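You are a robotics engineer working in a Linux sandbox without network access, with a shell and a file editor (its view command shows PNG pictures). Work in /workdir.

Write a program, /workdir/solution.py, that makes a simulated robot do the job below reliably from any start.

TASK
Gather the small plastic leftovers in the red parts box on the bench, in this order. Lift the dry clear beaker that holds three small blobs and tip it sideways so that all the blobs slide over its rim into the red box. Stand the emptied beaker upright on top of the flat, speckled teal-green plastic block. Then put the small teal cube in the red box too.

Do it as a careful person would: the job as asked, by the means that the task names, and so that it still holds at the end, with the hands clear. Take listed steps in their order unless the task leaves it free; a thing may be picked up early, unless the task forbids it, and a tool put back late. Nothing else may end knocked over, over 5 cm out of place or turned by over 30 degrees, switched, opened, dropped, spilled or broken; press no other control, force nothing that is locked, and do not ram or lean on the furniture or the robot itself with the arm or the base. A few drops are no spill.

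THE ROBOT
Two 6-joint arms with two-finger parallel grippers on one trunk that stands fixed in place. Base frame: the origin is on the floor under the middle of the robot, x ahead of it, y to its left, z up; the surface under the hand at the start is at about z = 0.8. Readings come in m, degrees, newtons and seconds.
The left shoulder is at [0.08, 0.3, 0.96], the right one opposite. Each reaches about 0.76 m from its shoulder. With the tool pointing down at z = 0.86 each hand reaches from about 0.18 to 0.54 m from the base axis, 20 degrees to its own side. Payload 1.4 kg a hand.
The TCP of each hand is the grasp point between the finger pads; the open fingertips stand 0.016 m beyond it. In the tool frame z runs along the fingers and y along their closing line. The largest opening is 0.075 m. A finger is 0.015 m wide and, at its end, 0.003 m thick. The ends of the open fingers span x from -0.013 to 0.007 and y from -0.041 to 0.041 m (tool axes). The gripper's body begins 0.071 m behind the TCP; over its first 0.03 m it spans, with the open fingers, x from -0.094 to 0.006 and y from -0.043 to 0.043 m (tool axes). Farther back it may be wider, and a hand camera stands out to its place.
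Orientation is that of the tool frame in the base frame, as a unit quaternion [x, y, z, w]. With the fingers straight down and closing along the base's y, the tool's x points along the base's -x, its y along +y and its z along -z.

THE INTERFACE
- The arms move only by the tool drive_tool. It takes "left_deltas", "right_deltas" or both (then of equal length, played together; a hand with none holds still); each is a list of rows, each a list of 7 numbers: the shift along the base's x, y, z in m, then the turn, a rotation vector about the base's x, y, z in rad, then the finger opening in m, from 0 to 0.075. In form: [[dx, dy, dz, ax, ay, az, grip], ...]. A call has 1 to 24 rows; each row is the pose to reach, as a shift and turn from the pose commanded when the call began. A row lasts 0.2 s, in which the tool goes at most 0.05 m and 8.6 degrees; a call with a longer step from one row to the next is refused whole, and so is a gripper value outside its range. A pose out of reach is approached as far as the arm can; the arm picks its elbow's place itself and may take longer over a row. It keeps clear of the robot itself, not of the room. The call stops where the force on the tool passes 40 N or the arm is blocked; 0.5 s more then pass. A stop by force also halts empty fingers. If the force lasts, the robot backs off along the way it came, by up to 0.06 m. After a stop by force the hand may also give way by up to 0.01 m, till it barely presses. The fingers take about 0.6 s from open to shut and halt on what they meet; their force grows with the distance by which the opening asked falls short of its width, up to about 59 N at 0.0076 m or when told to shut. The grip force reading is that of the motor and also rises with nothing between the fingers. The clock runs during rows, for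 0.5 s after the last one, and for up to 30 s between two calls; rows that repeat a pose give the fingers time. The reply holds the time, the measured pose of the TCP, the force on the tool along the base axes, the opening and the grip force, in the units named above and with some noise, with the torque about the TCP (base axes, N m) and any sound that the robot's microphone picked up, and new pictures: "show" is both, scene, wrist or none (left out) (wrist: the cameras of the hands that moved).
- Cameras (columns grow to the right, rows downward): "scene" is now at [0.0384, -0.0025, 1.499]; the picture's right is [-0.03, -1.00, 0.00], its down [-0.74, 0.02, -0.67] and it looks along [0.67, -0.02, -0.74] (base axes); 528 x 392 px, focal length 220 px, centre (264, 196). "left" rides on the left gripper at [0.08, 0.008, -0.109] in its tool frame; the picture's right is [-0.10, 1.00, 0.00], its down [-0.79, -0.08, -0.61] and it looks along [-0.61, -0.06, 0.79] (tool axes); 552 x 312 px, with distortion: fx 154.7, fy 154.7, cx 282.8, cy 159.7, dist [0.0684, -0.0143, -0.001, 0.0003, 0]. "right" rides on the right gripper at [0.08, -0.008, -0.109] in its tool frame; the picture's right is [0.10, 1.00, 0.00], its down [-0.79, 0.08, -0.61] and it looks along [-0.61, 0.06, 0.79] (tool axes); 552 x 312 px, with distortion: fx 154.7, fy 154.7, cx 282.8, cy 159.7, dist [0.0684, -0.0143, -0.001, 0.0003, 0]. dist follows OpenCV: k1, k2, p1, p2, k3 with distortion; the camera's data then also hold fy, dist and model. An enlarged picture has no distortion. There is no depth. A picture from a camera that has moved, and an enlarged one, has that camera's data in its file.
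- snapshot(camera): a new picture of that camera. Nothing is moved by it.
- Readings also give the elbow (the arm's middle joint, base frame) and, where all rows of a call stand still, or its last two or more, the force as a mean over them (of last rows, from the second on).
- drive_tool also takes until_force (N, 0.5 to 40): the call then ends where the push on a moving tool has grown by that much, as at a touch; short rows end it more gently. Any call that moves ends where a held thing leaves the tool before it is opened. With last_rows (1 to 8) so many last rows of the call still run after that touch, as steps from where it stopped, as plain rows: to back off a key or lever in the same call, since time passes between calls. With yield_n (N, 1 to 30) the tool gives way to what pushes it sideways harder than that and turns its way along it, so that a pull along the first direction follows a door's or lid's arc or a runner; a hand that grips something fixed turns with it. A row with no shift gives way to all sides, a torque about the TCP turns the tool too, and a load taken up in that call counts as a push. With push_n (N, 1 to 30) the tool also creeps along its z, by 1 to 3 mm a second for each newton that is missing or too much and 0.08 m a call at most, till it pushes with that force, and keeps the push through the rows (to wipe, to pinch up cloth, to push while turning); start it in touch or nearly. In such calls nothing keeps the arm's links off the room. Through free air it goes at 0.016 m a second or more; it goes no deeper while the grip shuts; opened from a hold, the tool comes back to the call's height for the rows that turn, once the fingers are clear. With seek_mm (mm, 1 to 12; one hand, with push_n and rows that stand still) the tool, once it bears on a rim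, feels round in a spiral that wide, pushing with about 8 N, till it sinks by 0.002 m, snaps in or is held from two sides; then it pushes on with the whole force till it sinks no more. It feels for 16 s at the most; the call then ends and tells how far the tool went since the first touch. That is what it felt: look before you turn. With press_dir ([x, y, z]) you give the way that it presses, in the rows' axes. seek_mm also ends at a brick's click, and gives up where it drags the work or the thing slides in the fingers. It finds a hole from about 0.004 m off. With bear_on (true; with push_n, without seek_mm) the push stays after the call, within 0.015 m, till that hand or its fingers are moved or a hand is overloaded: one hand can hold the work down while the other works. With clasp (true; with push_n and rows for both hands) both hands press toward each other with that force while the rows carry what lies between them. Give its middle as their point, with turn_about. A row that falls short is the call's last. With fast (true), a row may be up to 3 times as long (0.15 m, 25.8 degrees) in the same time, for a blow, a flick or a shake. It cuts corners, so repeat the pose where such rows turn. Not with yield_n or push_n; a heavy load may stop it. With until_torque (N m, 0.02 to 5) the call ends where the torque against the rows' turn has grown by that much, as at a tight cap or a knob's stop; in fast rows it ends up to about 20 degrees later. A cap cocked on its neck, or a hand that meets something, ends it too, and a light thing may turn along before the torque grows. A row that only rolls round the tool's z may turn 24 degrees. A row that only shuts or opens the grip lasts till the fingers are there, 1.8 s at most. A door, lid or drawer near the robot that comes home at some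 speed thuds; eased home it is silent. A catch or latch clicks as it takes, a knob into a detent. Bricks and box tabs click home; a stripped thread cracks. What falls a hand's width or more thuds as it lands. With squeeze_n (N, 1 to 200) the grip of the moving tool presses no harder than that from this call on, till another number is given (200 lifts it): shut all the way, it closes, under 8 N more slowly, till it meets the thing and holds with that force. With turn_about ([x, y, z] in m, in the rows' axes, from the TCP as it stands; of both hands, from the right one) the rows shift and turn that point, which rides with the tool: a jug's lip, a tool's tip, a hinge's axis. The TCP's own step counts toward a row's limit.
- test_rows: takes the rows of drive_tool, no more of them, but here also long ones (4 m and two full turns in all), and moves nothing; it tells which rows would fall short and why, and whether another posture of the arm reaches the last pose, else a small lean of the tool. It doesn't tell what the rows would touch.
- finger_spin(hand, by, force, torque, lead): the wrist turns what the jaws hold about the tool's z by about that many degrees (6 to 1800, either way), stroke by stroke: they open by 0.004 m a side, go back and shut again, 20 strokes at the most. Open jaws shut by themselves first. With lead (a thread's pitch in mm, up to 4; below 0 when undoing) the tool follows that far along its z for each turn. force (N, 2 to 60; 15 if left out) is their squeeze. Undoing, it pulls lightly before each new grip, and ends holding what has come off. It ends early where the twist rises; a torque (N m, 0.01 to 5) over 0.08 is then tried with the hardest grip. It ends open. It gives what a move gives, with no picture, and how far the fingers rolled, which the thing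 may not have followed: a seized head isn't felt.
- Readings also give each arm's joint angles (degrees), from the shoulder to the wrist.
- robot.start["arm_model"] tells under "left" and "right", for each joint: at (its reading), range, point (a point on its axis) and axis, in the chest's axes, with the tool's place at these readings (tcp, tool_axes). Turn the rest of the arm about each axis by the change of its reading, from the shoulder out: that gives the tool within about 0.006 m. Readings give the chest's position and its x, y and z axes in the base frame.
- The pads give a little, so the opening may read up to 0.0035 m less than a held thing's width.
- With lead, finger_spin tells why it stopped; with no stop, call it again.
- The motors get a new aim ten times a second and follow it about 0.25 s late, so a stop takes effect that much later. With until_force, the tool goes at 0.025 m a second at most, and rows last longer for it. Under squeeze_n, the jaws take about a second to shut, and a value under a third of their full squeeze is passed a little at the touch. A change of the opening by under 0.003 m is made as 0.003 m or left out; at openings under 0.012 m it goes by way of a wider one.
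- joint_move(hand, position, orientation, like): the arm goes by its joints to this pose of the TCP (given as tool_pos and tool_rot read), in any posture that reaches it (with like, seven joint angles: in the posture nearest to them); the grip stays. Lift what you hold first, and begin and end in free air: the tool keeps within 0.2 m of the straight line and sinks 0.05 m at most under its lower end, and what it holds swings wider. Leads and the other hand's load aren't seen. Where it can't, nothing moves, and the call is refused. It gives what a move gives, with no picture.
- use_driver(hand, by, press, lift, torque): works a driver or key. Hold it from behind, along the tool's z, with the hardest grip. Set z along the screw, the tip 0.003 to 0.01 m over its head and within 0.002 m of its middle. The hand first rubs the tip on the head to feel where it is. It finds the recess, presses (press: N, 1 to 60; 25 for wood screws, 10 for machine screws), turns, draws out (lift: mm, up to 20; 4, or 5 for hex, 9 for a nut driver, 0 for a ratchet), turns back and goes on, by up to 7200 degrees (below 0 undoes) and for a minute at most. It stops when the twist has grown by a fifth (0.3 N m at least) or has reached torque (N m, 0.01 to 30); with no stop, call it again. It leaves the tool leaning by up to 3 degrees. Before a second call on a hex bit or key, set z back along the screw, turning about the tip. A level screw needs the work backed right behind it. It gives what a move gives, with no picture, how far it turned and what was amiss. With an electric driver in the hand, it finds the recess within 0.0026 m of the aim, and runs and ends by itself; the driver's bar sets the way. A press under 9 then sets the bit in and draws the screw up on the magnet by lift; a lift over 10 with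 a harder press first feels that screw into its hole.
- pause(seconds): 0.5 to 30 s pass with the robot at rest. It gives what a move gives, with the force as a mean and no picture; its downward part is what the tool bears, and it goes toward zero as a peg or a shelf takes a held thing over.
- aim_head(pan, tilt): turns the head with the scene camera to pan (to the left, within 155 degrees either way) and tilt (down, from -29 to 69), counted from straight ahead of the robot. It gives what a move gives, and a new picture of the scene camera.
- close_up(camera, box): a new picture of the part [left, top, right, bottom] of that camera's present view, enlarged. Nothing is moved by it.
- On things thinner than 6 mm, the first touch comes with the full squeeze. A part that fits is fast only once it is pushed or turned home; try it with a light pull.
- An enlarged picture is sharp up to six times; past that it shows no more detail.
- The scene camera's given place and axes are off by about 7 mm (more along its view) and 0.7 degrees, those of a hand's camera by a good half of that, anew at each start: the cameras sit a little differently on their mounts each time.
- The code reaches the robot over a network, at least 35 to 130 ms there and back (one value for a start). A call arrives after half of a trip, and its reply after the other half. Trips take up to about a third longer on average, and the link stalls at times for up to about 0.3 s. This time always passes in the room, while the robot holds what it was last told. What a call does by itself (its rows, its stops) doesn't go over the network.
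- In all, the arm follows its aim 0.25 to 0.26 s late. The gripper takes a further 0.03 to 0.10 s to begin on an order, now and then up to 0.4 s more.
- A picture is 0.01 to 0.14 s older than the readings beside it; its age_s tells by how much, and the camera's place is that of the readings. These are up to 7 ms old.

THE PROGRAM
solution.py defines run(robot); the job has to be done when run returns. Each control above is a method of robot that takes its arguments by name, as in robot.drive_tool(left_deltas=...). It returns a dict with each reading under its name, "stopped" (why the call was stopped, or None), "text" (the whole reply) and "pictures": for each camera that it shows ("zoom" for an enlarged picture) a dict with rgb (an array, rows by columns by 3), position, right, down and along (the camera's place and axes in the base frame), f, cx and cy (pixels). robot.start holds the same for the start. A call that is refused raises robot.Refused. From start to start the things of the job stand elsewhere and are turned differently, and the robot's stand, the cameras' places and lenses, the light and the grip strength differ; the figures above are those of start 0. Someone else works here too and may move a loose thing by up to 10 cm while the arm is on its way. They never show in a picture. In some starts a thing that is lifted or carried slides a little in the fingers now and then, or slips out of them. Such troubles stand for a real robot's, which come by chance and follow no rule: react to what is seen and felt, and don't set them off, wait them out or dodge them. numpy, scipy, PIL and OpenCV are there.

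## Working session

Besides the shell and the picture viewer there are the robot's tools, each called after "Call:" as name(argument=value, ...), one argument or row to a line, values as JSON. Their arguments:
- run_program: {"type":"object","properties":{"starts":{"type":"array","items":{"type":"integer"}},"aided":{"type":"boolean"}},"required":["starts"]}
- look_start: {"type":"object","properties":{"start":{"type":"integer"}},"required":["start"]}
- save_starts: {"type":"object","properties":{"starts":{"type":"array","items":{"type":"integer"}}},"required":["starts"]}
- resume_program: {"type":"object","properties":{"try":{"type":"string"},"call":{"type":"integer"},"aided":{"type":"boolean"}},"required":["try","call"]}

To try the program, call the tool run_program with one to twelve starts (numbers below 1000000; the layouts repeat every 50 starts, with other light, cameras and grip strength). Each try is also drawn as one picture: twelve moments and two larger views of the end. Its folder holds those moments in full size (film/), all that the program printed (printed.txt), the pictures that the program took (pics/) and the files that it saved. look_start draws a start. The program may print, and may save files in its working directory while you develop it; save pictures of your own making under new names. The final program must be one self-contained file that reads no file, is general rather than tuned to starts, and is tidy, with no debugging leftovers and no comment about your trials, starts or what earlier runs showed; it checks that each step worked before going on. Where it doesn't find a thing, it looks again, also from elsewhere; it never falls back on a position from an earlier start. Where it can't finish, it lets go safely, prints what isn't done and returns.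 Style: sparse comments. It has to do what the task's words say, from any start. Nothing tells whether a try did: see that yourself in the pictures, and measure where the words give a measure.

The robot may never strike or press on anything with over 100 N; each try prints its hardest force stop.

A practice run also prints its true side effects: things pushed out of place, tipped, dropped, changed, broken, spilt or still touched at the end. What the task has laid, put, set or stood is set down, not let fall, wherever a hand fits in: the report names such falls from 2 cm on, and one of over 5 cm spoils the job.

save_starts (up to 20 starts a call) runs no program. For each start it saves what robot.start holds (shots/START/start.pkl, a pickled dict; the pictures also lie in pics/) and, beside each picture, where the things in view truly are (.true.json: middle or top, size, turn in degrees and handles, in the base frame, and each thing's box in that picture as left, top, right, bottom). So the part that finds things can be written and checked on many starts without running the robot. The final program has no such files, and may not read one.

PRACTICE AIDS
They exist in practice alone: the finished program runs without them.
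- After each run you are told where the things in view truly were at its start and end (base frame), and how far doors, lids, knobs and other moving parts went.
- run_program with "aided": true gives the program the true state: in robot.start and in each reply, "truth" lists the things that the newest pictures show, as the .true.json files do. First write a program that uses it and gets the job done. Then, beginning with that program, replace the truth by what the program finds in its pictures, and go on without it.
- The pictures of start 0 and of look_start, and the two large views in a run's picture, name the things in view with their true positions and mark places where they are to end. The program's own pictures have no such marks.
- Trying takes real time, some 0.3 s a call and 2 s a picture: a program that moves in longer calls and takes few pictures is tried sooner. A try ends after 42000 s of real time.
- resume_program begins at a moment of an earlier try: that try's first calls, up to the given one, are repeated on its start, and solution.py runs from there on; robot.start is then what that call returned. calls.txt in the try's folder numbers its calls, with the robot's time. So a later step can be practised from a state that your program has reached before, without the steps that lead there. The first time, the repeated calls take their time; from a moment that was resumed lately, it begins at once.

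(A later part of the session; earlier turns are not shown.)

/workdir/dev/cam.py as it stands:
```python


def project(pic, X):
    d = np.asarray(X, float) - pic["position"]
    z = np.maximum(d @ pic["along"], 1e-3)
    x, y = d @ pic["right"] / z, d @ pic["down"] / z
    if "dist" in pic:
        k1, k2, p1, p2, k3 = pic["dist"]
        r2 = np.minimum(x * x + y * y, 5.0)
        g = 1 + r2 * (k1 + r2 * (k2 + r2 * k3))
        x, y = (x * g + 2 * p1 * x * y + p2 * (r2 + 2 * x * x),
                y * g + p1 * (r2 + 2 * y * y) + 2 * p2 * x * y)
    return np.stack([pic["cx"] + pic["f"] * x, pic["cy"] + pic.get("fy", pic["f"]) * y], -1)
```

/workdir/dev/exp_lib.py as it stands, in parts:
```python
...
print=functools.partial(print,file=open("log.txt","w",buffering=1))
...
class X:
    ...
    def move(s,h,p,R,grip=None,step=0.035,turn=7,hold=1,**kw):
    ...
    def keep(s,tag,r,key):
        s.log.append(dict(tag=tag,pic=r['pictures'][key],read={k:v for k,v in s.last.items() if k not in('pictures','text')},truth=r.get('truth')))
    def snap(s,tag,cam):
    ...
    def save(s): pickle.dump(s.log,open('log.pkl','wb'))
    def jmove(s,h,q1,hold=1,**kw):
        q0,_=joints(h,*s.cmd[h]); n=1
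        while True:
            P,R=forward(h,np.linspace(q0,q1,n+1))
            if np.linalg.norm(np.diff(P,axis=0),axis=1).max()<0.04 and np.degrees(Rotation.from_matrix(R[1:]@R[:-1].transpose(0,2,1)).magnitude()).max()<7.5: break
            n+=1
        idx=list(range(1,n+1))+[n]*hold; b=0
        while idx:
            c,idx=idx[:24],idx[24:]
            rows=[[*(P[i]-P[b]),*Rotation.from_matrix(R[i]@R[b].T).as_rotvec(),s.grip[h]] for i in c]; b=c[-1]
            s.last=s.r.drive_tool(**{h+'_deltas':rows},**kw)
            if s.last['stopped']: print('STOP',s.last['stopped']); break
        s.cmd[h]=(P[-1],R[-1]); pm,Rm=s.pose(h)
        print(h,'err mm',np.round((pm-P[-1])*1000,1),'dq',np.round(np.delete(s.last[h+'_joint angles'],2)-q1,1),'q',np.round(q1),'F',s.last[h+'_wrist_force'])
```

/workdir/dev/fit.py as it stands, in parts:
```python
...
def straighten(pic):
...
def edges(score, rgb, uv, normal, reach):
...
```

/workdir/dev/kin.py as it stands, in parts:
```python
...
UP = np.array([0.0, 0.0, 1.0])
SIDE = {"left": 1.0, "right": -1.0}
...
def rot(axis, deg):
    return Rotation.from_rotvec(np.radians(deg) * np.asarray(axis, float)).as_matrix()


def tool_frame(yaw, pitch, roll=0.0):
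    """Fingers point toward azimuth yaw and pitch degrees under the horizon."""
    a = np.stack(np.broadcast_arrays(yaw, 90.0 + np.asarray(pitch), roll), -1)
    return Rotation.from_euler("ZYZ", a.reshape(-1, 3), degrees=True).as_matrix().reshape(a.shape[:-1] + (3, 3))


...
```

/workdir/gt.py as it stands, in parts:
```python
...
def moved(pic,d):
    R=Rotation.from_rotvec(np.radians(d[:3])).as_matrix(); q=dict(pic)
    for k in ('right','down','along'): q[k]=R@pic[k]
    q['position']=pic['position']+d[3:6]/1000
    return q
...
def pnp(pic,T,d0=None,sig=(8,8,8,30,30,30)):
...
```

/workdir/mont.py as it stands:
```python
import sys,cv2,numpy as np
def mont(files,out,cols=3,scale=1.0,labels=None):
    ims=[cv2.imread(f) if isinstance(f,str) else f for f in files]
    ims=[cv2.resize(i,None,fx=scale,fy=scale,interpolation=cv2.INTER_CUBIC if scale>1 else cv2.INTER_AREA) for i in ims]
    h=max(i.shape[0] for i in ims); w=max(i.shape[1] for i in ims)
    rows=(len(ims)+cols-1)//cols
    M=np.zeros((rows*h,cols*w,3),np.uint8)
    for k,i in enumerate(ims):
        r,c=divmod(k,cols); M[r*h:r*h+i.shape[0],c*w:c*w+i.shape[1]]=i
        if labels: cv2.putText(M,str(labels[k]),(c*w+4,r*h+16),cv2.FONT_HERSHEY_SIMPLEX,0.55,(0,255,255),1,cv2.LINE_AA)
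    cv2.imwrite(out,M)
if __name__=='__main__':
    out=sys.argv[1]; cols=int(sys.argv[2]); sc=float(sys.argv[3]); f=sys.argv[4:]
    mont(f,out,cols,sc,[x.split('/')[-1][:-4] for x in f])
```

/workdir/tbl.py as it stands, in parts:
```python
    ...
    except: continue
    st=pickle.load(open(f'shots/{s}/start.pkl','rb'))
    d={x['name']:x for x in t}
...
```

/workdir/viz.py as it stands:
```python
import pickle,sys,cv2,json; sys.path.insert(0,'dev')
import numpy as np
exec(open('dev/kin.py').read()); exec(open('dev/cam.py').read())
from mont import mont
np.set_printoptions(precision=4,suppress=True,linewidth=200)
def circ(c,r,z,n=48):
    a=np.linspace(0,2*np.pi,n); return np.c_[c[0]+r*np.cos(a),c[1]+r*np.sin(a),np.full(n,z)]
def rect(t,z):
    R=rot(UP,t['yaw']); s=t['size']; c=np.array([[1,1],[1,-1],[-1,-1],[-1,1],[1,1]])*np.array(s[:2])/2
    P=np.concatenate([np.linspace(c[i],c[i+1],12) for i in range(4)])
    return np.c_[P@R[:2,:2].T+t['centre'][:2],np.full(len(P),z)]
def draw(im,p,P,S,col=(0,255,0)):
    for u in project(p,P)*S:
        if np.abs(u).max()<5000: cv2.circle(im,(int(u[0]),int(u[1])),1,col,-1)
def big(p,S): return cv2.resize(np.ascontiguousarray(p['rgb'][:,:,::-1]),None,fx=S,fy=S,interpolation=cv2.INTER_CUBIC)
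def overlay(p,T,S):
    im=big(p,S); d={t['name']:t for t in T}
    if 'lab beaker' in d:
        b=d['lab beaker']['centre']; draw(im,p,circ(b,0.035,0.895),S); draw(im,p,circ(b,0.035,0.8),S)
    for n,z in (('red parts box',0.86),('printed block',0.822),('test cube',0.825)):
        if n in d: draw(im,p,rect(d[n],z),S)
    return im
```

```bash
cd /workdir; cat > t3.py <<'E'
from gt import *
np.set_printoptions(precision=1,suppress=True,linewidth=200,sign=' ')
L=pickle.load(open('runs/006_start2/log.pkl','rb')); T=json.load(open('shots/2/pics/000_scene.true.json'))['things']
ims=[]
for k,e in enumerate(L):
    tcp=np.array(e['read']['left_tool_pos']); c=e['pic']['position']; A=rot(UP,e['read']['left_joint angles'][0])
    try:
        r=pnp(e['pic'],T); d=r['d']; Rd=Rotation.from_rotvec(np.radians(d[:3])).as_matrix()
        print(k,A@d[:3],A@(c+d[3:]/1000+Rd@(tcp-c)-tcp)*1000,r['n'],round(r['res'],2),e['read']['left_joint angles'],(c*1000),e['pic']['age_s'])
    except Exception as ex: print(k,'fail')
    if k in (0,1,2,4,6,8): ims.append(overlay(e['pic'],T,1))
mont(ims,'v/a.png',3)
E
python3 t3.py | head -14
```

```text
0 [ -1.4 -10.1   1.2] [ 5.4 -0.9 42. ] 100 0.24 [24.5, 51.6, 0.0, 21.1, 74.6, 86.8, -2.6] [  437.1   139.5  1073.6] 0.02
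1 [ -1.1 -10.6   1.4] [ 4.4 -1.6 47.2] 101 0.22 [24.5, 51.6, 0.0, 21.1, 74.6, 86.8, -2.6] [  437.1   139.3  1069.2] 0.029
2 [-0.9 -5.8  1.5] [-10.7  -2.6   9.6] 115 0.22 [24.5, 51.3, 0.0, 22.4, 73.7, 87.0, -2.3] [  437.4   138.4  1073.9] 0.018
3 [-1.7 -0.8  0.9] [-20.8  -0.  -31.3] 109 0.29 [24.5, 38.4, 0.0, 40.3, 65.8, 87.1, -2.1] [  416.7   147.4  1095. ] 0.033
4 [-1.6 -0.3  1.2] [-21.7  -0.6 -33.8] 107 0.25 [24.5, 38.4, 0.0, 40.3, 65.8, 87.1, -2.1] [  415.7   147.8  1095.4] 0.043
5 [ 1.  -5.1  2.2] [-20.6  -8.5  16.9] 114 0.24 [24.5, 45.3, 0.0, 31.7, 71.1, 87.1, -2.0] [  424.3   143.7  1082.5] 0.049
6 [ 1.  -5.   2.3] [-19.9  -8.7  16.8] 115 0.26 [24.5, 45.3, 0.0, 31.7, 71.1, 87.1, -2.0] [  424.4   143.6  1082.6] 0.025
7 [-1.  -8.   1.4] [-6.3 -2.8 24.1] 104 0.19 [24.5, 48.6, 0.0, 24.8, 73.4, 87.1, -2.0] [  431.5   140.3  1081.3] 0.042
8 [-0.9 -7.7  1.4] [-7.4 -2.7 21.4] 104 0.23 [24.5, 48.6, 0.0, 24.8, 73.4, 87.1, -2.0] [  432.1   139.7  1082. ] 0.041
9 [-0.9 -4.9  1.5] [-14.3  -2.5   5.2] 123 0.17 [24.6, 53.1, 0.0, 26.1, 65.4, 87.2, -1.9] [  459.5   126.8  1044.8] 0.046
10 [-0.8 -4.9  1.5] [-14.4  -2.8   5.1] 122 0.2 [24.6, 53.1, 0.0, 26.1, 65.4, 87.2, -1.9] [  459.5   126.9  1044.9] 0.046
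11 [-1.2 -4.4  1.3] [-14.2  -2.    5.5] 98 0.15 [24.6, 56.8, 0.0, 30.0, 47.6, 87.1, -1.8] [ 506.8  104.9  994.3] 0.037
12 [-1.3 -4.6  1.3] [-13.6  -1.8   6.4] 98 0.16 [24.6, 56.8, 0.0, 30.0, 47.6, 87.1, -1.8] [ 506.8  104.9  994.3] 0.037
13 fail
```

View /workdir/v/a.png

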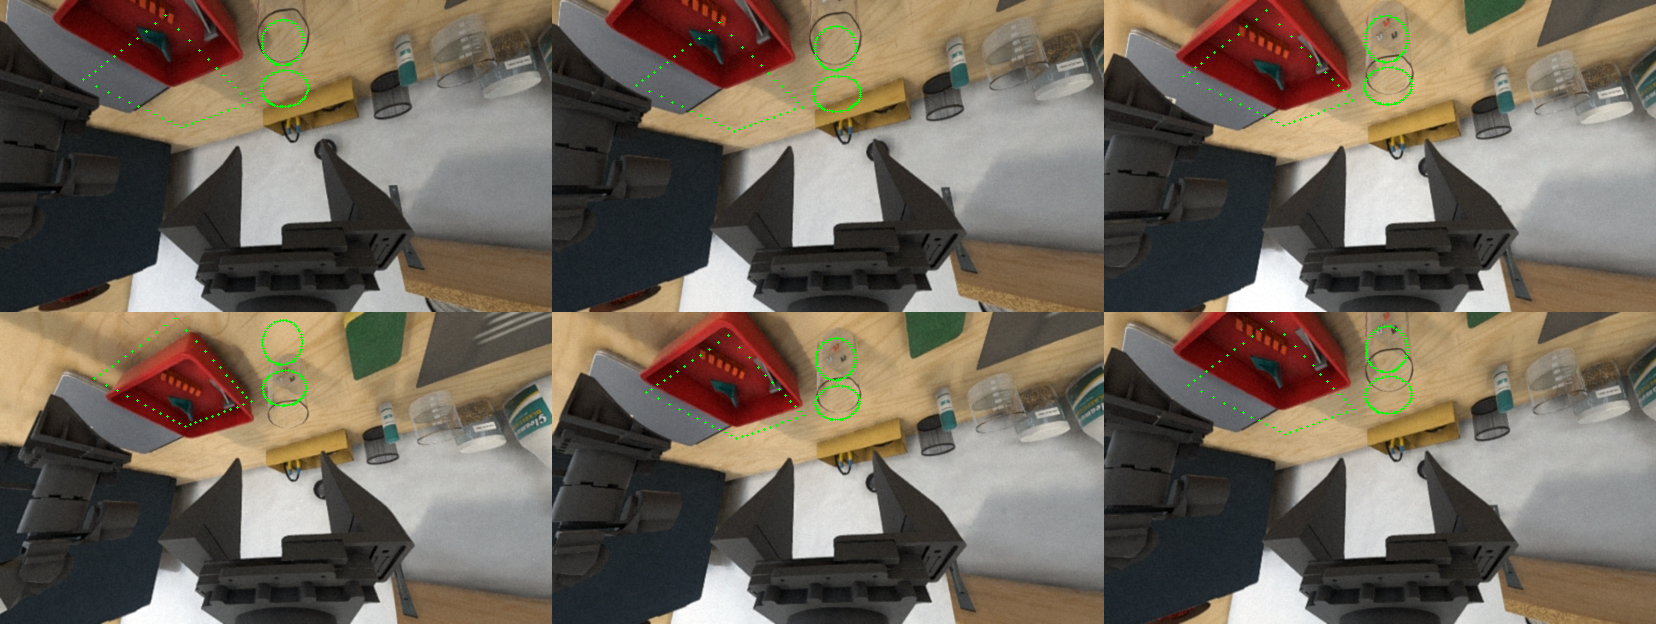

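```bash
cd /workdir; cat > dev/e3.py <<'E'
def run(robot):
    x=X(robot); h='left'
    x.move(h,[0.42,0.28,1.0],tool_frame(0,70))
    x.jmove(h,np.array([24.5,10,100,40,87,-2.]))
    for k,q in enumerate(([24.5,49,25.4,72.6,87,-2],[24.5,38,42,67,87,-2],[24.5,10,100,40,87,-2],[35,20,85,45,87,-2])):
        x.jmove(h,np.array(q,float),hold=0)
        for i in range(10):
            r=robot.snapshot(camera=h); x.keep(k,r,h)
            if i>4: x.last=robot.pause(seconds=0.5)
    x.save()
E
cat dev/kin.py dev/exp_lib.py dev/e3.py > solution.py; cat > t3.py <<'E'
from gt import *
np.set_printoptions(precision=1,suppress=True,linewidth=200,sign=' ')
L=pickle.load(open(sys.argv[1]+'/log.pkl','rb')); T=json.load(open('shots/2/pics/000_scene.true.json'))['things']
for k,e in enumerate(L):
    c=e['pic']['position']; A=rot(UP,e['read']['left_joint angles'][0])
    r=pnp(e['pic'],T); d=r['d']; q=r['pic']
    print(e['tag'],e['read']['time_s'],'read',c*1000,round(np.degrees(np.arcsin(-e['pic']['along'][2])),1),'true',q['position']*1000,round(np.degrees(np.arcsin(-q['along'][2])),1),e['read']['left_joint angles'][1:5],e['pic']['age_s'])
E
```

```text
(no output)
```

Call:
run_program(
  starts=[2],
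  aided=true,
)

```text
start 2: the program ran to its end; ended at 36 s after 66 calls; force stops 0; side effects: none; picture: runs/007_start2/film.png
truly, at the start (base frame, m): lab beaker middle [0.598, 0.044, 0.847], turned -53.0 degrees; red parts box middle [0.527, -0.136, 0.83], turned 172.0 degrees; printed block middle [0.413, 0.133, 0.811], turned -18.0 degrees; test cube middle [0.327, -0.119, 0.812], turned -131.0 degrees; laptop lid middle [0.504, -0.436, 0.813], turned to -0.0 degrees (shut 0.0, open 125.0); laptop middle [0.504, -0.436, 0.805], turned -90.0 degrees; printed bracket middle [0.539, -0.198, 0.821], turned -138.0 degrees; cable comb middle [0.507, -0.133, 0.811], turned -163.0 degrees; sponge middle [0.61, 0.18, 0.816]; printed bracket middle [0.555, -0.079, 0.821], turned 172.0 degrees; used print sheet middle [0.668, 0.375, 0.801], turned -90.0 degrees; glue stick middle [0.81, 0.2, 0.848], turned -90.0 degrees
truly, at the end (base frame, m): lab beaker middle [0.598, 0.044, 0.847], turned -53.0 degrees; red parts box middle [0.527, -0.136, 0.83], turned 172.0 degrees; printed block middle [0.413, 0.133, 0.811], turned -18.0 degrees; test cube middle [0.327, -0.119, 0.812], turned -131.0 degrees; laptop lid middle [0.504, -0.436, 0.813], turned to -0.0 degrees (shut 0.0, open 125.0); laptop middle [0.504, -0.436, 0.805], turned -90.0 degrees; printed bracket middle [0.539, -0.198, 0.821], turned -138.0 degrees; cable comb middle [0.507, -0.133, 0.811], turned -163.0 degrees; printed bracket middle [0.555, -0.079, 0.821], turned 172.0 degrees; sponge middle [0.61, 0.18, 0.816]
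truly, parts that move: laptop lid turns from 0 (shut) to 125 (open) degrees: -0 at the start, -0 to -0 on the way, -0 at the end; pliers handle turns from 0 (shut) to 28 (open) degrees: 0 at the start, 0 to 0 on the way, 0 at the end
```

```bash
cd /workdir; python3 t3.py runs/007_start2; head -16 runs/007_start2/calls.txt | tr '\n' ';'
```

```text
0 5.2 read [  431.    140.1  1075.8] 20.6 true [  425.    136.3  1095.2] 9.9 [48.4, 0.0, 27.2, 72.4] 0.024
0 5.2 read [  431.8   139.5  1073.3] 20.9 true [  426.4   136.   1094.7] 9.8 [48.4, 0.0, 27.2, 72.4] 0.034
0 5.2 read [  432.8   139.1  1069.8] 21.4 true [  427.8   135.3  1094.2] 9.7 [48.4, 0.0, 27.2, 72.4] 0.044
0 5.2 read [  433.    139.1  1066.9] 22.0 true [  428.6   135.4  1091.3] 9.6 [48.4, 0.0, 27.2, 72.4] 0.02
0 5.2 read [  432.9   139.   1066.4] 22.2 true [  426.6   134.5  1093.1] 9.5 [48.4, 0.0, 27.2, 72.4] 0.043
0 5.2 read [  431.9   139.5  1070.3] 21.6 true [  427.    134.8  1095.1] 8.8 [48.4, 0.0, 27.2, 72.4] 0.019
0 7.0 read [  433.9   138.5  1073. ] 20.1 true [  419.    136.9  1074.4] 13.6 [49.6, 0.0, 26.0, 72.5] 0.047
0 8.2 read [  433.4   138.9  1072. ] 20.6 true [  406.7   135.8  1074.2] 15.8 [49.6, 0.0, 26.4, 72.5] 0.042
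0 9.5 read [  433.4   138.9  1072. ] 20.6 true [  406.4   136.5  1074.2] 15.7 [49.6, 0.0, 26.4, 72.5] 0.024
0 10.7 read [  433.4   138.9  1072. ] 20.6 true [  406.7   136.8  1073.4] 15.7 [49.6, 0.0, 26.5, 72.5] 0.049
1 12.8 read [  411.    149.8  1093.2] 17.6 true [  394.3   154.3  1064.2] 16.0 [37.6, 0.0, 42.7, 65.7] 0.027
1 12.8 read [  409.8   150.4  1094.6] 17.4 true [  394.9   155.2  1064.5] 16.4 [37.6, 0.0, 42.7, 65.7] 0.036
1 12.8 read [  409.2   150.5  1095.2] 17.3 true [  391.3   154.2  1065.1] 17.0 [37.6, 0.0, 42.7, 65.7] 0.023
1 12.8 read [  410.2   149.6  1094.2] 17.5 true [  392.6   154.6  1062.4] 17.4 [37.6, 0.0, 42.7, 65.7] 0.032
1 12.8 read [  411.4   149.4  1089.8] 18.4 true [  392.7   152.7  1062.8] 18.5 [37.6, 0.0, 42.7, 65.7] 0.018
1 12.8 read [  409.9   150.3  1088.7] 19.2 true [  393.    153.3  1063.1] 18.7 [37.6, 0.0, 42.7, 65.7] 0.018
1 14.5 read [  410.2   150.1  1090.3] 18.8 true [  374.5   141.7  1104.8] 13.7 [37.5, 0.0, 43.3, 66.0] 0.023
1 15.7 read [  410.2   150.1  1090.3] 18.8 true [  374.4   141.8  1103.7] 13.6 [37.5, 0.0, 43.2, 66.0] 0.028
1 16.9 read [  410.3   150.1  1090.4] 18.8 true [  377.6   144.5  1101.6] 13.4 [37.5, 0.0, 43.2, 66.0] 0.022
1 18.2 read [  410.3   150.1  1090.5] 18.8 true [  395.5   148.6  1087.2] 13.6 [37.5, 0.0, 43.2, 66.0] 0.018
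2 21.0 read [  310.7   194.2  1011.9] 23.3 true [  305.7   190.9  1007.9] 18.8 [10.6, 0.0, 100.5, 40.0] 0.049
2 21.0 read [  310.5   194.   1012.3] 23.2 true [  305.4   190.9  1008.5] 18.6 [10.6, 0.0, 100.5, 40.0] 0.025
2 21.0 read [  310.5   194.   1012.3] 23.3 true [  305.4   190.9  1008.6] 18.6 [10.6, 0.0, 100.5, 40.0] 0.035
2 21.0 read [  310.5   194.   1012.2] 23.3 true [  305.3   190.9  1008.7] 18.6 [10.6, 0.0, 100.5, 40.0] 0.045
2 21.0 read [  310.5   194.   1012.2] 23.3 true [  305.3   190.8  1008.6] 18.6 [10.6, 0.0, 100.5, 40.0] 0.021
2 21.0 read [  310.5   194.   1012.2] 23.3 true [  305.4   190.8  1008.6] 18.6 [10.6, 0.0, 100.5, 40.0] 0.03
2 22.8 read [  310.6   193.9  1012.3] 23.3 true [  305.5   190.9  1008.6] 18.6 [10.4, 0.0, 100.8, 40.0] 0.045
2 24.0 read [  310.6   193.9  1012.4] 23.2 true [  305.5   190.8  1008.9] 18.6 [10.4, 0.0, 100.8, 40.0] 0.027
2 25.2 read [  310.6   193.8  1012.4] 23.2 true [  305.6   190.8  1008.8] 18.5 [10.4, 0.0, 100.8, 40.0] 0.032
2 26.4 read [  310.6   193.7  1012.5] 23.2 true [  305.4   190.7  1009. ] 18.5 [10.4, 0.0, 100.8, 40.0] 0.047
3 28.9 read [  324.3   124.   1025.7] 21.7 true [  318.2   119.8  1022.4] 17.0 [19.2, 0.0, 86.5, 44.1] 0.034
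3 28.9 read [  324.5   124.3  1025.8] 21.7 true [  318.2   119.7  1022.7] 17.0 [19.2, 0.0, 86.5, 44.1] 0.02
3 28.9 read [  324.4   124.1  1025.8] 21.7 true [  318.1   119.6  1022.7] 17.0 [19.2, 0.0, 86.5, 44.1] 0.019
3 28.9 read [  324.3   124.1  1025.8] 21.7 true [  318.3   119.8  1022.5] 17.0 [19.2, 0.0, 86.5, 44.1] 0.029
3 28.9 read [  324.3   124.1  1025.8] 21.7 true [  318.1   119.6  1022.6] 17.0 [19.2, 0.0, 86.5, 44.1] 0.028
3 28.9 read [  324.3   124.1  1025.8] 21.7 true [  318.1   119.7  1022.5] 17.0 [19.2, 0.0, 86.5, 44.1] 0.038
3 30.7 read [  324.4   124.   1025.8] 21.7 true [  318.4   119.8  1022.6] 17.0 [19.1, 0.0, 86.4, 44.1] 0.04
3 31.9 read [  324.4   124.   1025.9] 21.7 true [  318.1   119.5  1022.7] 17.0 [19.1, 0.0, 86.4, 44.1] 0.021
3 33.1 read [  324.4   123.9  1025.9] 21.7 true [  318.1   119.4  1022.7] 17.0 [19.2, 0.0, 86.4, 44.1] 0.046
3 34.3 read [  324.5   123.9  1025.9] 21.7 true [  318.4   119.6  1022.7] 17.0 [19.2, 0.0, 86.4, 44.1] 0.018
1 1.6 s drive_tool;2 3.4 s drive_tool;3 5.2 s drive_tool;4 5.3 s snapshot;5 5.5 s snapshot;6 5.6 s snapshot;7 5.7 s snapshot;8 5.8 s snapshot;9 5.9 s snapshot;10 7.0 s pause;11 7.1 s snapshot;12 8.2 s pause;13 8.4 s snapshot;14 9.5 s pause;15 9.6 s snapshot;16 10.7 s pause;
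```

```bash
cd /workdir; sed -i 's/def jmove(s,h,q1,hold=1,\*\*kw):/def jmove(s,h,q1,hold=1,dq=99,**kw):/; s/q0,_=joints(h,\*s.cmd\[h\]); n=1/q0,_=joints(h,*s.cmd[h]); n=int(np.ceil(np.abs(q1-q0).max()\/dq))/' dev/exp_lib.py; cat > dev/e3.py <<'E'
def run(robot):
    x=X(robot); h='left'
    x.move(h,[0.42,0.28,1.0],tool_frame(0,70))
    x.jmove(h,np.array([24.5,10,100,40,87,-2.]))
    for k,(q,dq) in enumerate((([49,27,72.6],2.5),([38,43,67],2.5),([30,58,60],99),([38,43,67],99),([22,72,55],99),([14,88,47],99),([44,35,68],6),([30,58,60],6))):
        x.jmove(h,np.array([24.5,*q,87,-2],float),hold=0,dq=dq)
        for i in range(3):
            r=robot.snapshot(camera=h); x.keep(k,r,h)
            if i<2: x.last=robot.pause(seconds=0.5+2*i)
    x.save()
E
cat dev/kin.py dev/exp_lib.py dev/e3.py > solution.py
```

```text
(no output)
```

Call:
run_program(
  starts=[2],
  aided=true,
)

```text
start 2: the program ran to its end; ended at 57 s after 51 calls; force stops 0; side effects: none; picture: runs/008_start2/film.png
truly, at the start (base frame, m): lab beaker middle [0.598, 0.044, 0.847], turned -53.0 degrees; red parts box middle [0.527, -0.136, 0.83], turned 172.0 degrees; printed block middle [0.413, 0.133, 0.811], turned -18.0 degrees; test cube middle [0.327, -0.119, 0.812], turned -131.0 degrees; laptop lid middle [0.504, -0.436, 0.813], turned to -0.0 degrees (shut 0.0, open 125.0); laptop middle [0.504, -0.436, 0.805], turned -90.0 degrees; printed bracket middle [0.539, -0.198, 0.821], turned -138.0 degrees; cable comb middle [0.507, -0.133, 0.811], turned -163.0 degrees; sponge middle [0.61, 0.18, 0.816]; printed bracket middle [0.555, -0.079, 0.821], turned 172.0 degrees; used print sheet middle [0.668, 0.375, 0.801], turned -90.0 degrees; glue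 stick middle [0.81, 0.2, 0.848], turned -90.0 degrees
truly, at the end (base frame, m): lab beaker middle [0.598, 0.044, 0.847], turned -53.0 degrees; red parts box middle [0.527, -0.136, 0.83], turned 172.0 degrees; printed block middle [0.413, 0.133, 0.811], turned -18.0 degrees; test cube middle [0.327, -0.119, 0.812], turned -131.0 degrees; laptop lid middle [0.504, -0.436, 0.813], turned to -0.0 degrees (shut 0.0, open 125.0); laptop middle [0.504, -0.436, 0.805], turned -90.0 degrees; printed bracket middle [0.539, -0.198, 0.821], turned -138.0 degrees; cable comb middle [0.507, -0.133, 0.811], turned -163.0 degrees; sponge middle [0.61, 0.18, 0.816]; printed bracket middle [0.555, -0.079, 0.821], turned 172.0 degrees; glue stick middle [0.81, 0.2, 0.848], turned -90.0 degrees; used print sheet middle [0.668, 0.375, 0.801], turned -90.0 degrees; pliers handle middle [0.867, -0.069, 0.876], turned to 0.0 degrees (shut 0.0, open 28.0); small pliers middle [0.867, -0.091, 0.86], turned -90.0 degrees; beaker of water middle [0.85, 0.285, 0.847], turned -90.0 degrees
truly, parts that move: laptop lid turns from 0 (shut) to 125 (open) degrees: -0 at the start, -0 to -0 on the way, -0 at the end; pliers handle turns from 0 (shut) to 28 (open) degrees: 0 at the start, 0 to 0 on the way, 0 at the end
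```

```bash
cd /workdir; python3 t3.py runs/008_start2
```

```text
0 10.7 read [  430.9   140.5  1076.1] 20.7 true [  416.2   138.5  1078.4] 13.9 [49.2, 0.0, 26.3, 73.5] 0.036
0 11.9 read [  430.4   140.7  1074.5] 21.2 true [  402.1   137.9  1077.6] 16.3 [49.1, 0.0, 26.7, 73.3] 0.031
0 15.1 read [  430.4   140.7  1074.3] 21.3 true [  400.5   136.2  1078.8] 16.5 [49.1, 0.0, 26.8, 73.3] 0.037
1 17.2 read [  409.    150.6  1078.5] 21.8 true [  397.7   151.9  1061.4] 18.8 [38.5, 0.0, 44.1, 66.4] 0.045
1 18.4 read [  409.5   150.4  1079.6] 21.4 true [  403.6   151.6  1069. ] 16.1 [38.6, 0.0, 44.5, 66.4] 0.027
1 21.6 read [  410.2   150.3  1082.6] 20.9 true [  403.1   149.5  1073.7] 15.8 [38.6, 0.0, 43.6, 66.7] 0.023
2 22.6 read [  391.1   158.9  1074. ] 21.1 true [  384.    157.8  1064.7] 16.6 [30.8, 0.0, 57.9, 59.9] 0.03
2 23.8 read [  390.3   159.4  1072.6] 21.6 true [  383.4   158.6  1064.5] 16.4 [30.8, 0.0, 58.9, 60.0] 0.035
2 27.0 read [  390.4   159.4  1072.9] 21.6 true [  385.4   158.9  1063.7] 16.3 [30.8, 0.0, 58.8, 60.0] 0.018
3 27.9 read [  408.9   151.4  1094.9] 19.1 true [  394.6   147.6  1096.1] 13.1 [38.0, 0.0, 41.8, 67.8] 0.044
3 29.1 read [  408.3   151.7  1093.1] 19.6 true [  395.    150.4  1088.6] 14.3 [38.0, 0.0, 41.9, 67.7] 0.026
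3 32.4 read [  408.3   151.8  1092.9] 19.7 true [  395.3   150.5  1088.3] 14.4 [38.0, 0.0, 41.9, 67.7] 0.033
4 33.5 read [  361.7   172.6  1063.1] 22.1 true [  351.6   172.   1053. ] 19.0 [22.2, 0.0, 73.2, 54.0] 0.048
4 34.7 read [  362.2   172.5  1064.1] 21.8 true [  356.8   170.8  1058.9] 16.9 [22.1, 0.0, 73.5, 54.1] 0.029
4 37.9 read [  362.3   172.4  1064.4] 21.7 true [  355.6   170.2  1059.1] 16.8 [22.1, 0.0, 73.5, 54.1] 0.036
5 38.8 read [  334.1   185.1  1045.8] 21.1 true [  329.2   182.3  1043.1] 16.5 [14.1, 0.0, 88.3, 46.7] 0.042
5 40.0 read [  333.    185.6  1045.3] 21.4 true [  328.   183.  1042.] 16.7 [14.0, 0.0, 88.7, 46.7] 0.033
5 43.5 read [  332.9   185.6  1045.3] 21.4 true [  327.7   183.   1042. ] 16.7 [13.9, 0.0, 88.7, 46.7] 0.02
6 46.0 read [  426.9   142.6  1080.5] 18.6 true [  415.8   139.8  1082.4] 12.2 [43.6, 0.0, 35.0, 68.0] 0.04
6 47.2 read [  426.9   142.7  1079.7] 18.7 true [  412.8   140.8  1076.5] 13.7 [43.6, 0.0, 35.1, 67.9] 0.021
6 50.4 read [  426.9   142.8  1079.6] 18.8 true [  411.9   140.5  1077.5] 13.9 [43.6, 0.0, 35.2, 67.9] 0.028
7 52.0 read [  389.5   159.9  1070.5] 22.1 true [  381.3   160.5  1057.9] 18.1 [30.8, 0.0, 58.9, 59.9] 0.028
7 53.2 read [  390.3   159.7  1072.7] 21.6 true [  384.4   159.9  1062.3] 16.1 [30.8, 0.0, 58.9, 59.9] 0.033
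7 56.4 read [  390.4   159.7  1073.1] 21.5 true [  385.    158.7  1065. ] 16.4 [30.8, 0.0, 58.8, 59.9] 0.05
```

```bash
cd /workdir
cat > t3.py <<'E'
from gt import *
ims=[]
for s,h in ((2,'left'),(21,'right')):
    L=[e for e in pickle.load(open(f'runs/005_start{s}/log.pkl','rb')) if e['tag']=='cal_'+h]
    e=L[0]; R=Rotation.from_quat(e['read'][h+'_tool_rot']).as_matrix(); t=np.array(e['read'][h+'_tool_pos'])
    p=dict(e['pic']); p['rgb']=np.percentile([e['pic']['rgb'] for e in L],80,axis=0).astype(np.uint8)
    p['position']=R.T@(p['position']-t)
    for k in ('right','down','along'): p[k]=R.T@p[k]
    p=straighten(p); S=5; im=big(p,S); im=(255*(im/255.)**0.6).astype(np.uint8)
    for sg in (1,-1):
        for P,col in (([[.007,.041,.016],[.007,.05,-.02],[.007,.073,-.06]],(0,255,0)),([[.007,.038,.016],[-.01,.038,.016],[-.05,.043,-.035]],(0,0,255))):
            uv=project(p,np.array(P)*[1,sg,1])*S; cv2.polylines(im,[uv.astype(np.int32)],False,col,1)
    ims.append(im[120*S:260*S,150*S:420*S])
mont(ims,'v/a.png',1)
E
python3 t3.py
```

```text
(no output)
```

View /workdir/v/a.png

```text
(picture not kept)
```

```bash
cd /workdir; cat > t3.py <<'E'
from gt import *
from scipy.sparse import lil_matrix
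V0=np.array([[-.047,.043,-.030],[-.012,.038,.016],[.005,.0385,.016],[.005,.041,.016],[.005,.047,-.020],[.005,.068,-.056]])
SEG=[(0,1,10),(1,2,2),(3,4,5),(4,5,8)]
W=np.concatenate([np.outer(1-t,np.eye(6)[i])+np.outer(t,np.eye(6)[j]) for i,j,n in SEG for t in [(np.arange(n)+.7)/(n+.4)]])
TG=np.concatenate([np.tile(np.eye(6)[j]-np.eye(6)[i],(n,1)) for i,j,n in SEG])
pics=[]
for s in range(40):
    st=pickle.load(open(f'shots/{s}/start.pkl','rb'))
    for h in SIDE:
        R=Rotation.from_quat(st[h+'_tool_rot']).as_matrix(); p=dict(st['pictures'][h]); p['position']=R.T@(p['position']-st[h+'_tool_pos'])
        for k in ('right','down','along'): p[k]=R.T@p[k]
        p=straighten(p); c=p['rgb'].astype(np.float32)/255; g=cv2.GaussianBlur(c.max(-1),(0,0),.7)
        pics.append((p,np.clip(1.4-2.2*g,0,1),c,h))
def pts(V): return np.r_[W@V,W@(V*[1,-1,1])]
def match(q,sc,c,V,reach):
    X=pts(V); T=np.r_[TG@V,TG@(V*[1,-1,1])]; uv=project(q,X); e=project(q,X+1e-3*T)-uv
    N=np.c_[e[:,1],-e[:,0]]/np.linalg.norm(e,axis=1)[:,None]; N[:len(W)]*=-1
    if N[0,0]*(uv[0,0]-uv[len(W),0])>0: N=-N
    U,ok=edges(sc,c,uv,N,reach); return U,N,ok
free=[(0,1),(1,1),(2,1),(3,1),(4,1),(4,2),(5,1)]
def mk(x):
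    V=V0.copy()
    for k,(i,j) in enumerate(free): V[i,j]+=x[k]/1000
    return V
D=np.zeros((len(pics),6)); x=np.zeros(len(free)); sig=np.array([.35]*3+[3]*3)
for reach in (8,6,4,3,2,2):
    V=mk(x); M=[match(moved(p,d),sc,c,V,reach) for (p,sc,c,h),d in zip(pics,D)]
    n=2*len(W)+6; S=lil_matrix((n*len(pics),len(x)+D.size))
    for i in range(len(pics)): S[i*n:i*n+n,:len(x)]=1; S[i*n:i*n+n,len(x)+6*i:len(x)+6*i+6]=1
    def f(z):
        X=pts(mk(z)); return np.concatenate([np.r_[np.nan_to_num(((project(moved(p[0],d),X)-U)*N).sum(1))*ok/0.5,0.6*d/sig] for p,d,(U,N,ok) in zip(pics,z[len(free):].reshape(-1,6),M)])
    r=least_squares(f,np.r_[x,D.ravel()],jac_sparsity=S,loss='soft_l1',max_nfev=15); x=r.x[:len(free)]; D=r.x[len(free):].reshape(-1,6)
print(mk(x)); F=r.fun.reshape(len(pics),-1)[:,:-6]*.5; ok=np.array([m[2] for m in M])
print(np.round([np.median(F[ok[:,k],k]) for k in range(F.shape[1])],2)); print(ok.mean(), np.median(np.abs(F[ok])))
for h in (0,1): print(D[h::2].mean(0),D[h::2].std(0))
E
export OMP_NUM_THREADS=1 OPENBLAS_NUM_THREADS=1; time python3 t3.py
```

```text
[[-0.047   0.0395 -0.03  ]
 [-0.012   0.0386  0.016 ]
 [ 0.005   0.0376  0.016 ]
 [ 0.005   0.0401  0.016 ]
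 [ 0.005   0.045  -0.0114]
 [ 0.005   0.0636 -0.056 ]]
[ 0.07  0.02  0.02 -0.01 -0.07 -0.09 -0.12 -0.15  0.04  0.31 -0.12  0.08 -0.02 -0.01 -0.02 -0.03 -0.    0.05  0.04  0.02 -0.01 -0.08 -0.1  -0.09  0.05  0.16  0.07  0.05  0.01 -0.03 -0.08 -0.12 -0.1
  0.11  0.27 -0.16  0.03 -0.02  0.02  0.06  0.01  0.    0.03  0.02 -0.   -0.02 -0.07 -0.07 -0.08  0.12]
0.904 0.10246945212659256
[-0.0432  0.0057 -0.1755 -0.3267  0.0285 -0.6469] [0.2233 0.2834 0.1578 3.2272 2.597  4.0062]
[-0.0089 -0.0271 -0.0296 -0.2404 -0.8393 -0.8185] [0.1981 0.1835 0.1658 3.92   2.0519 4.2154]
real	0m6.162s
user	0m5.725s
sys	0m0.372s
```

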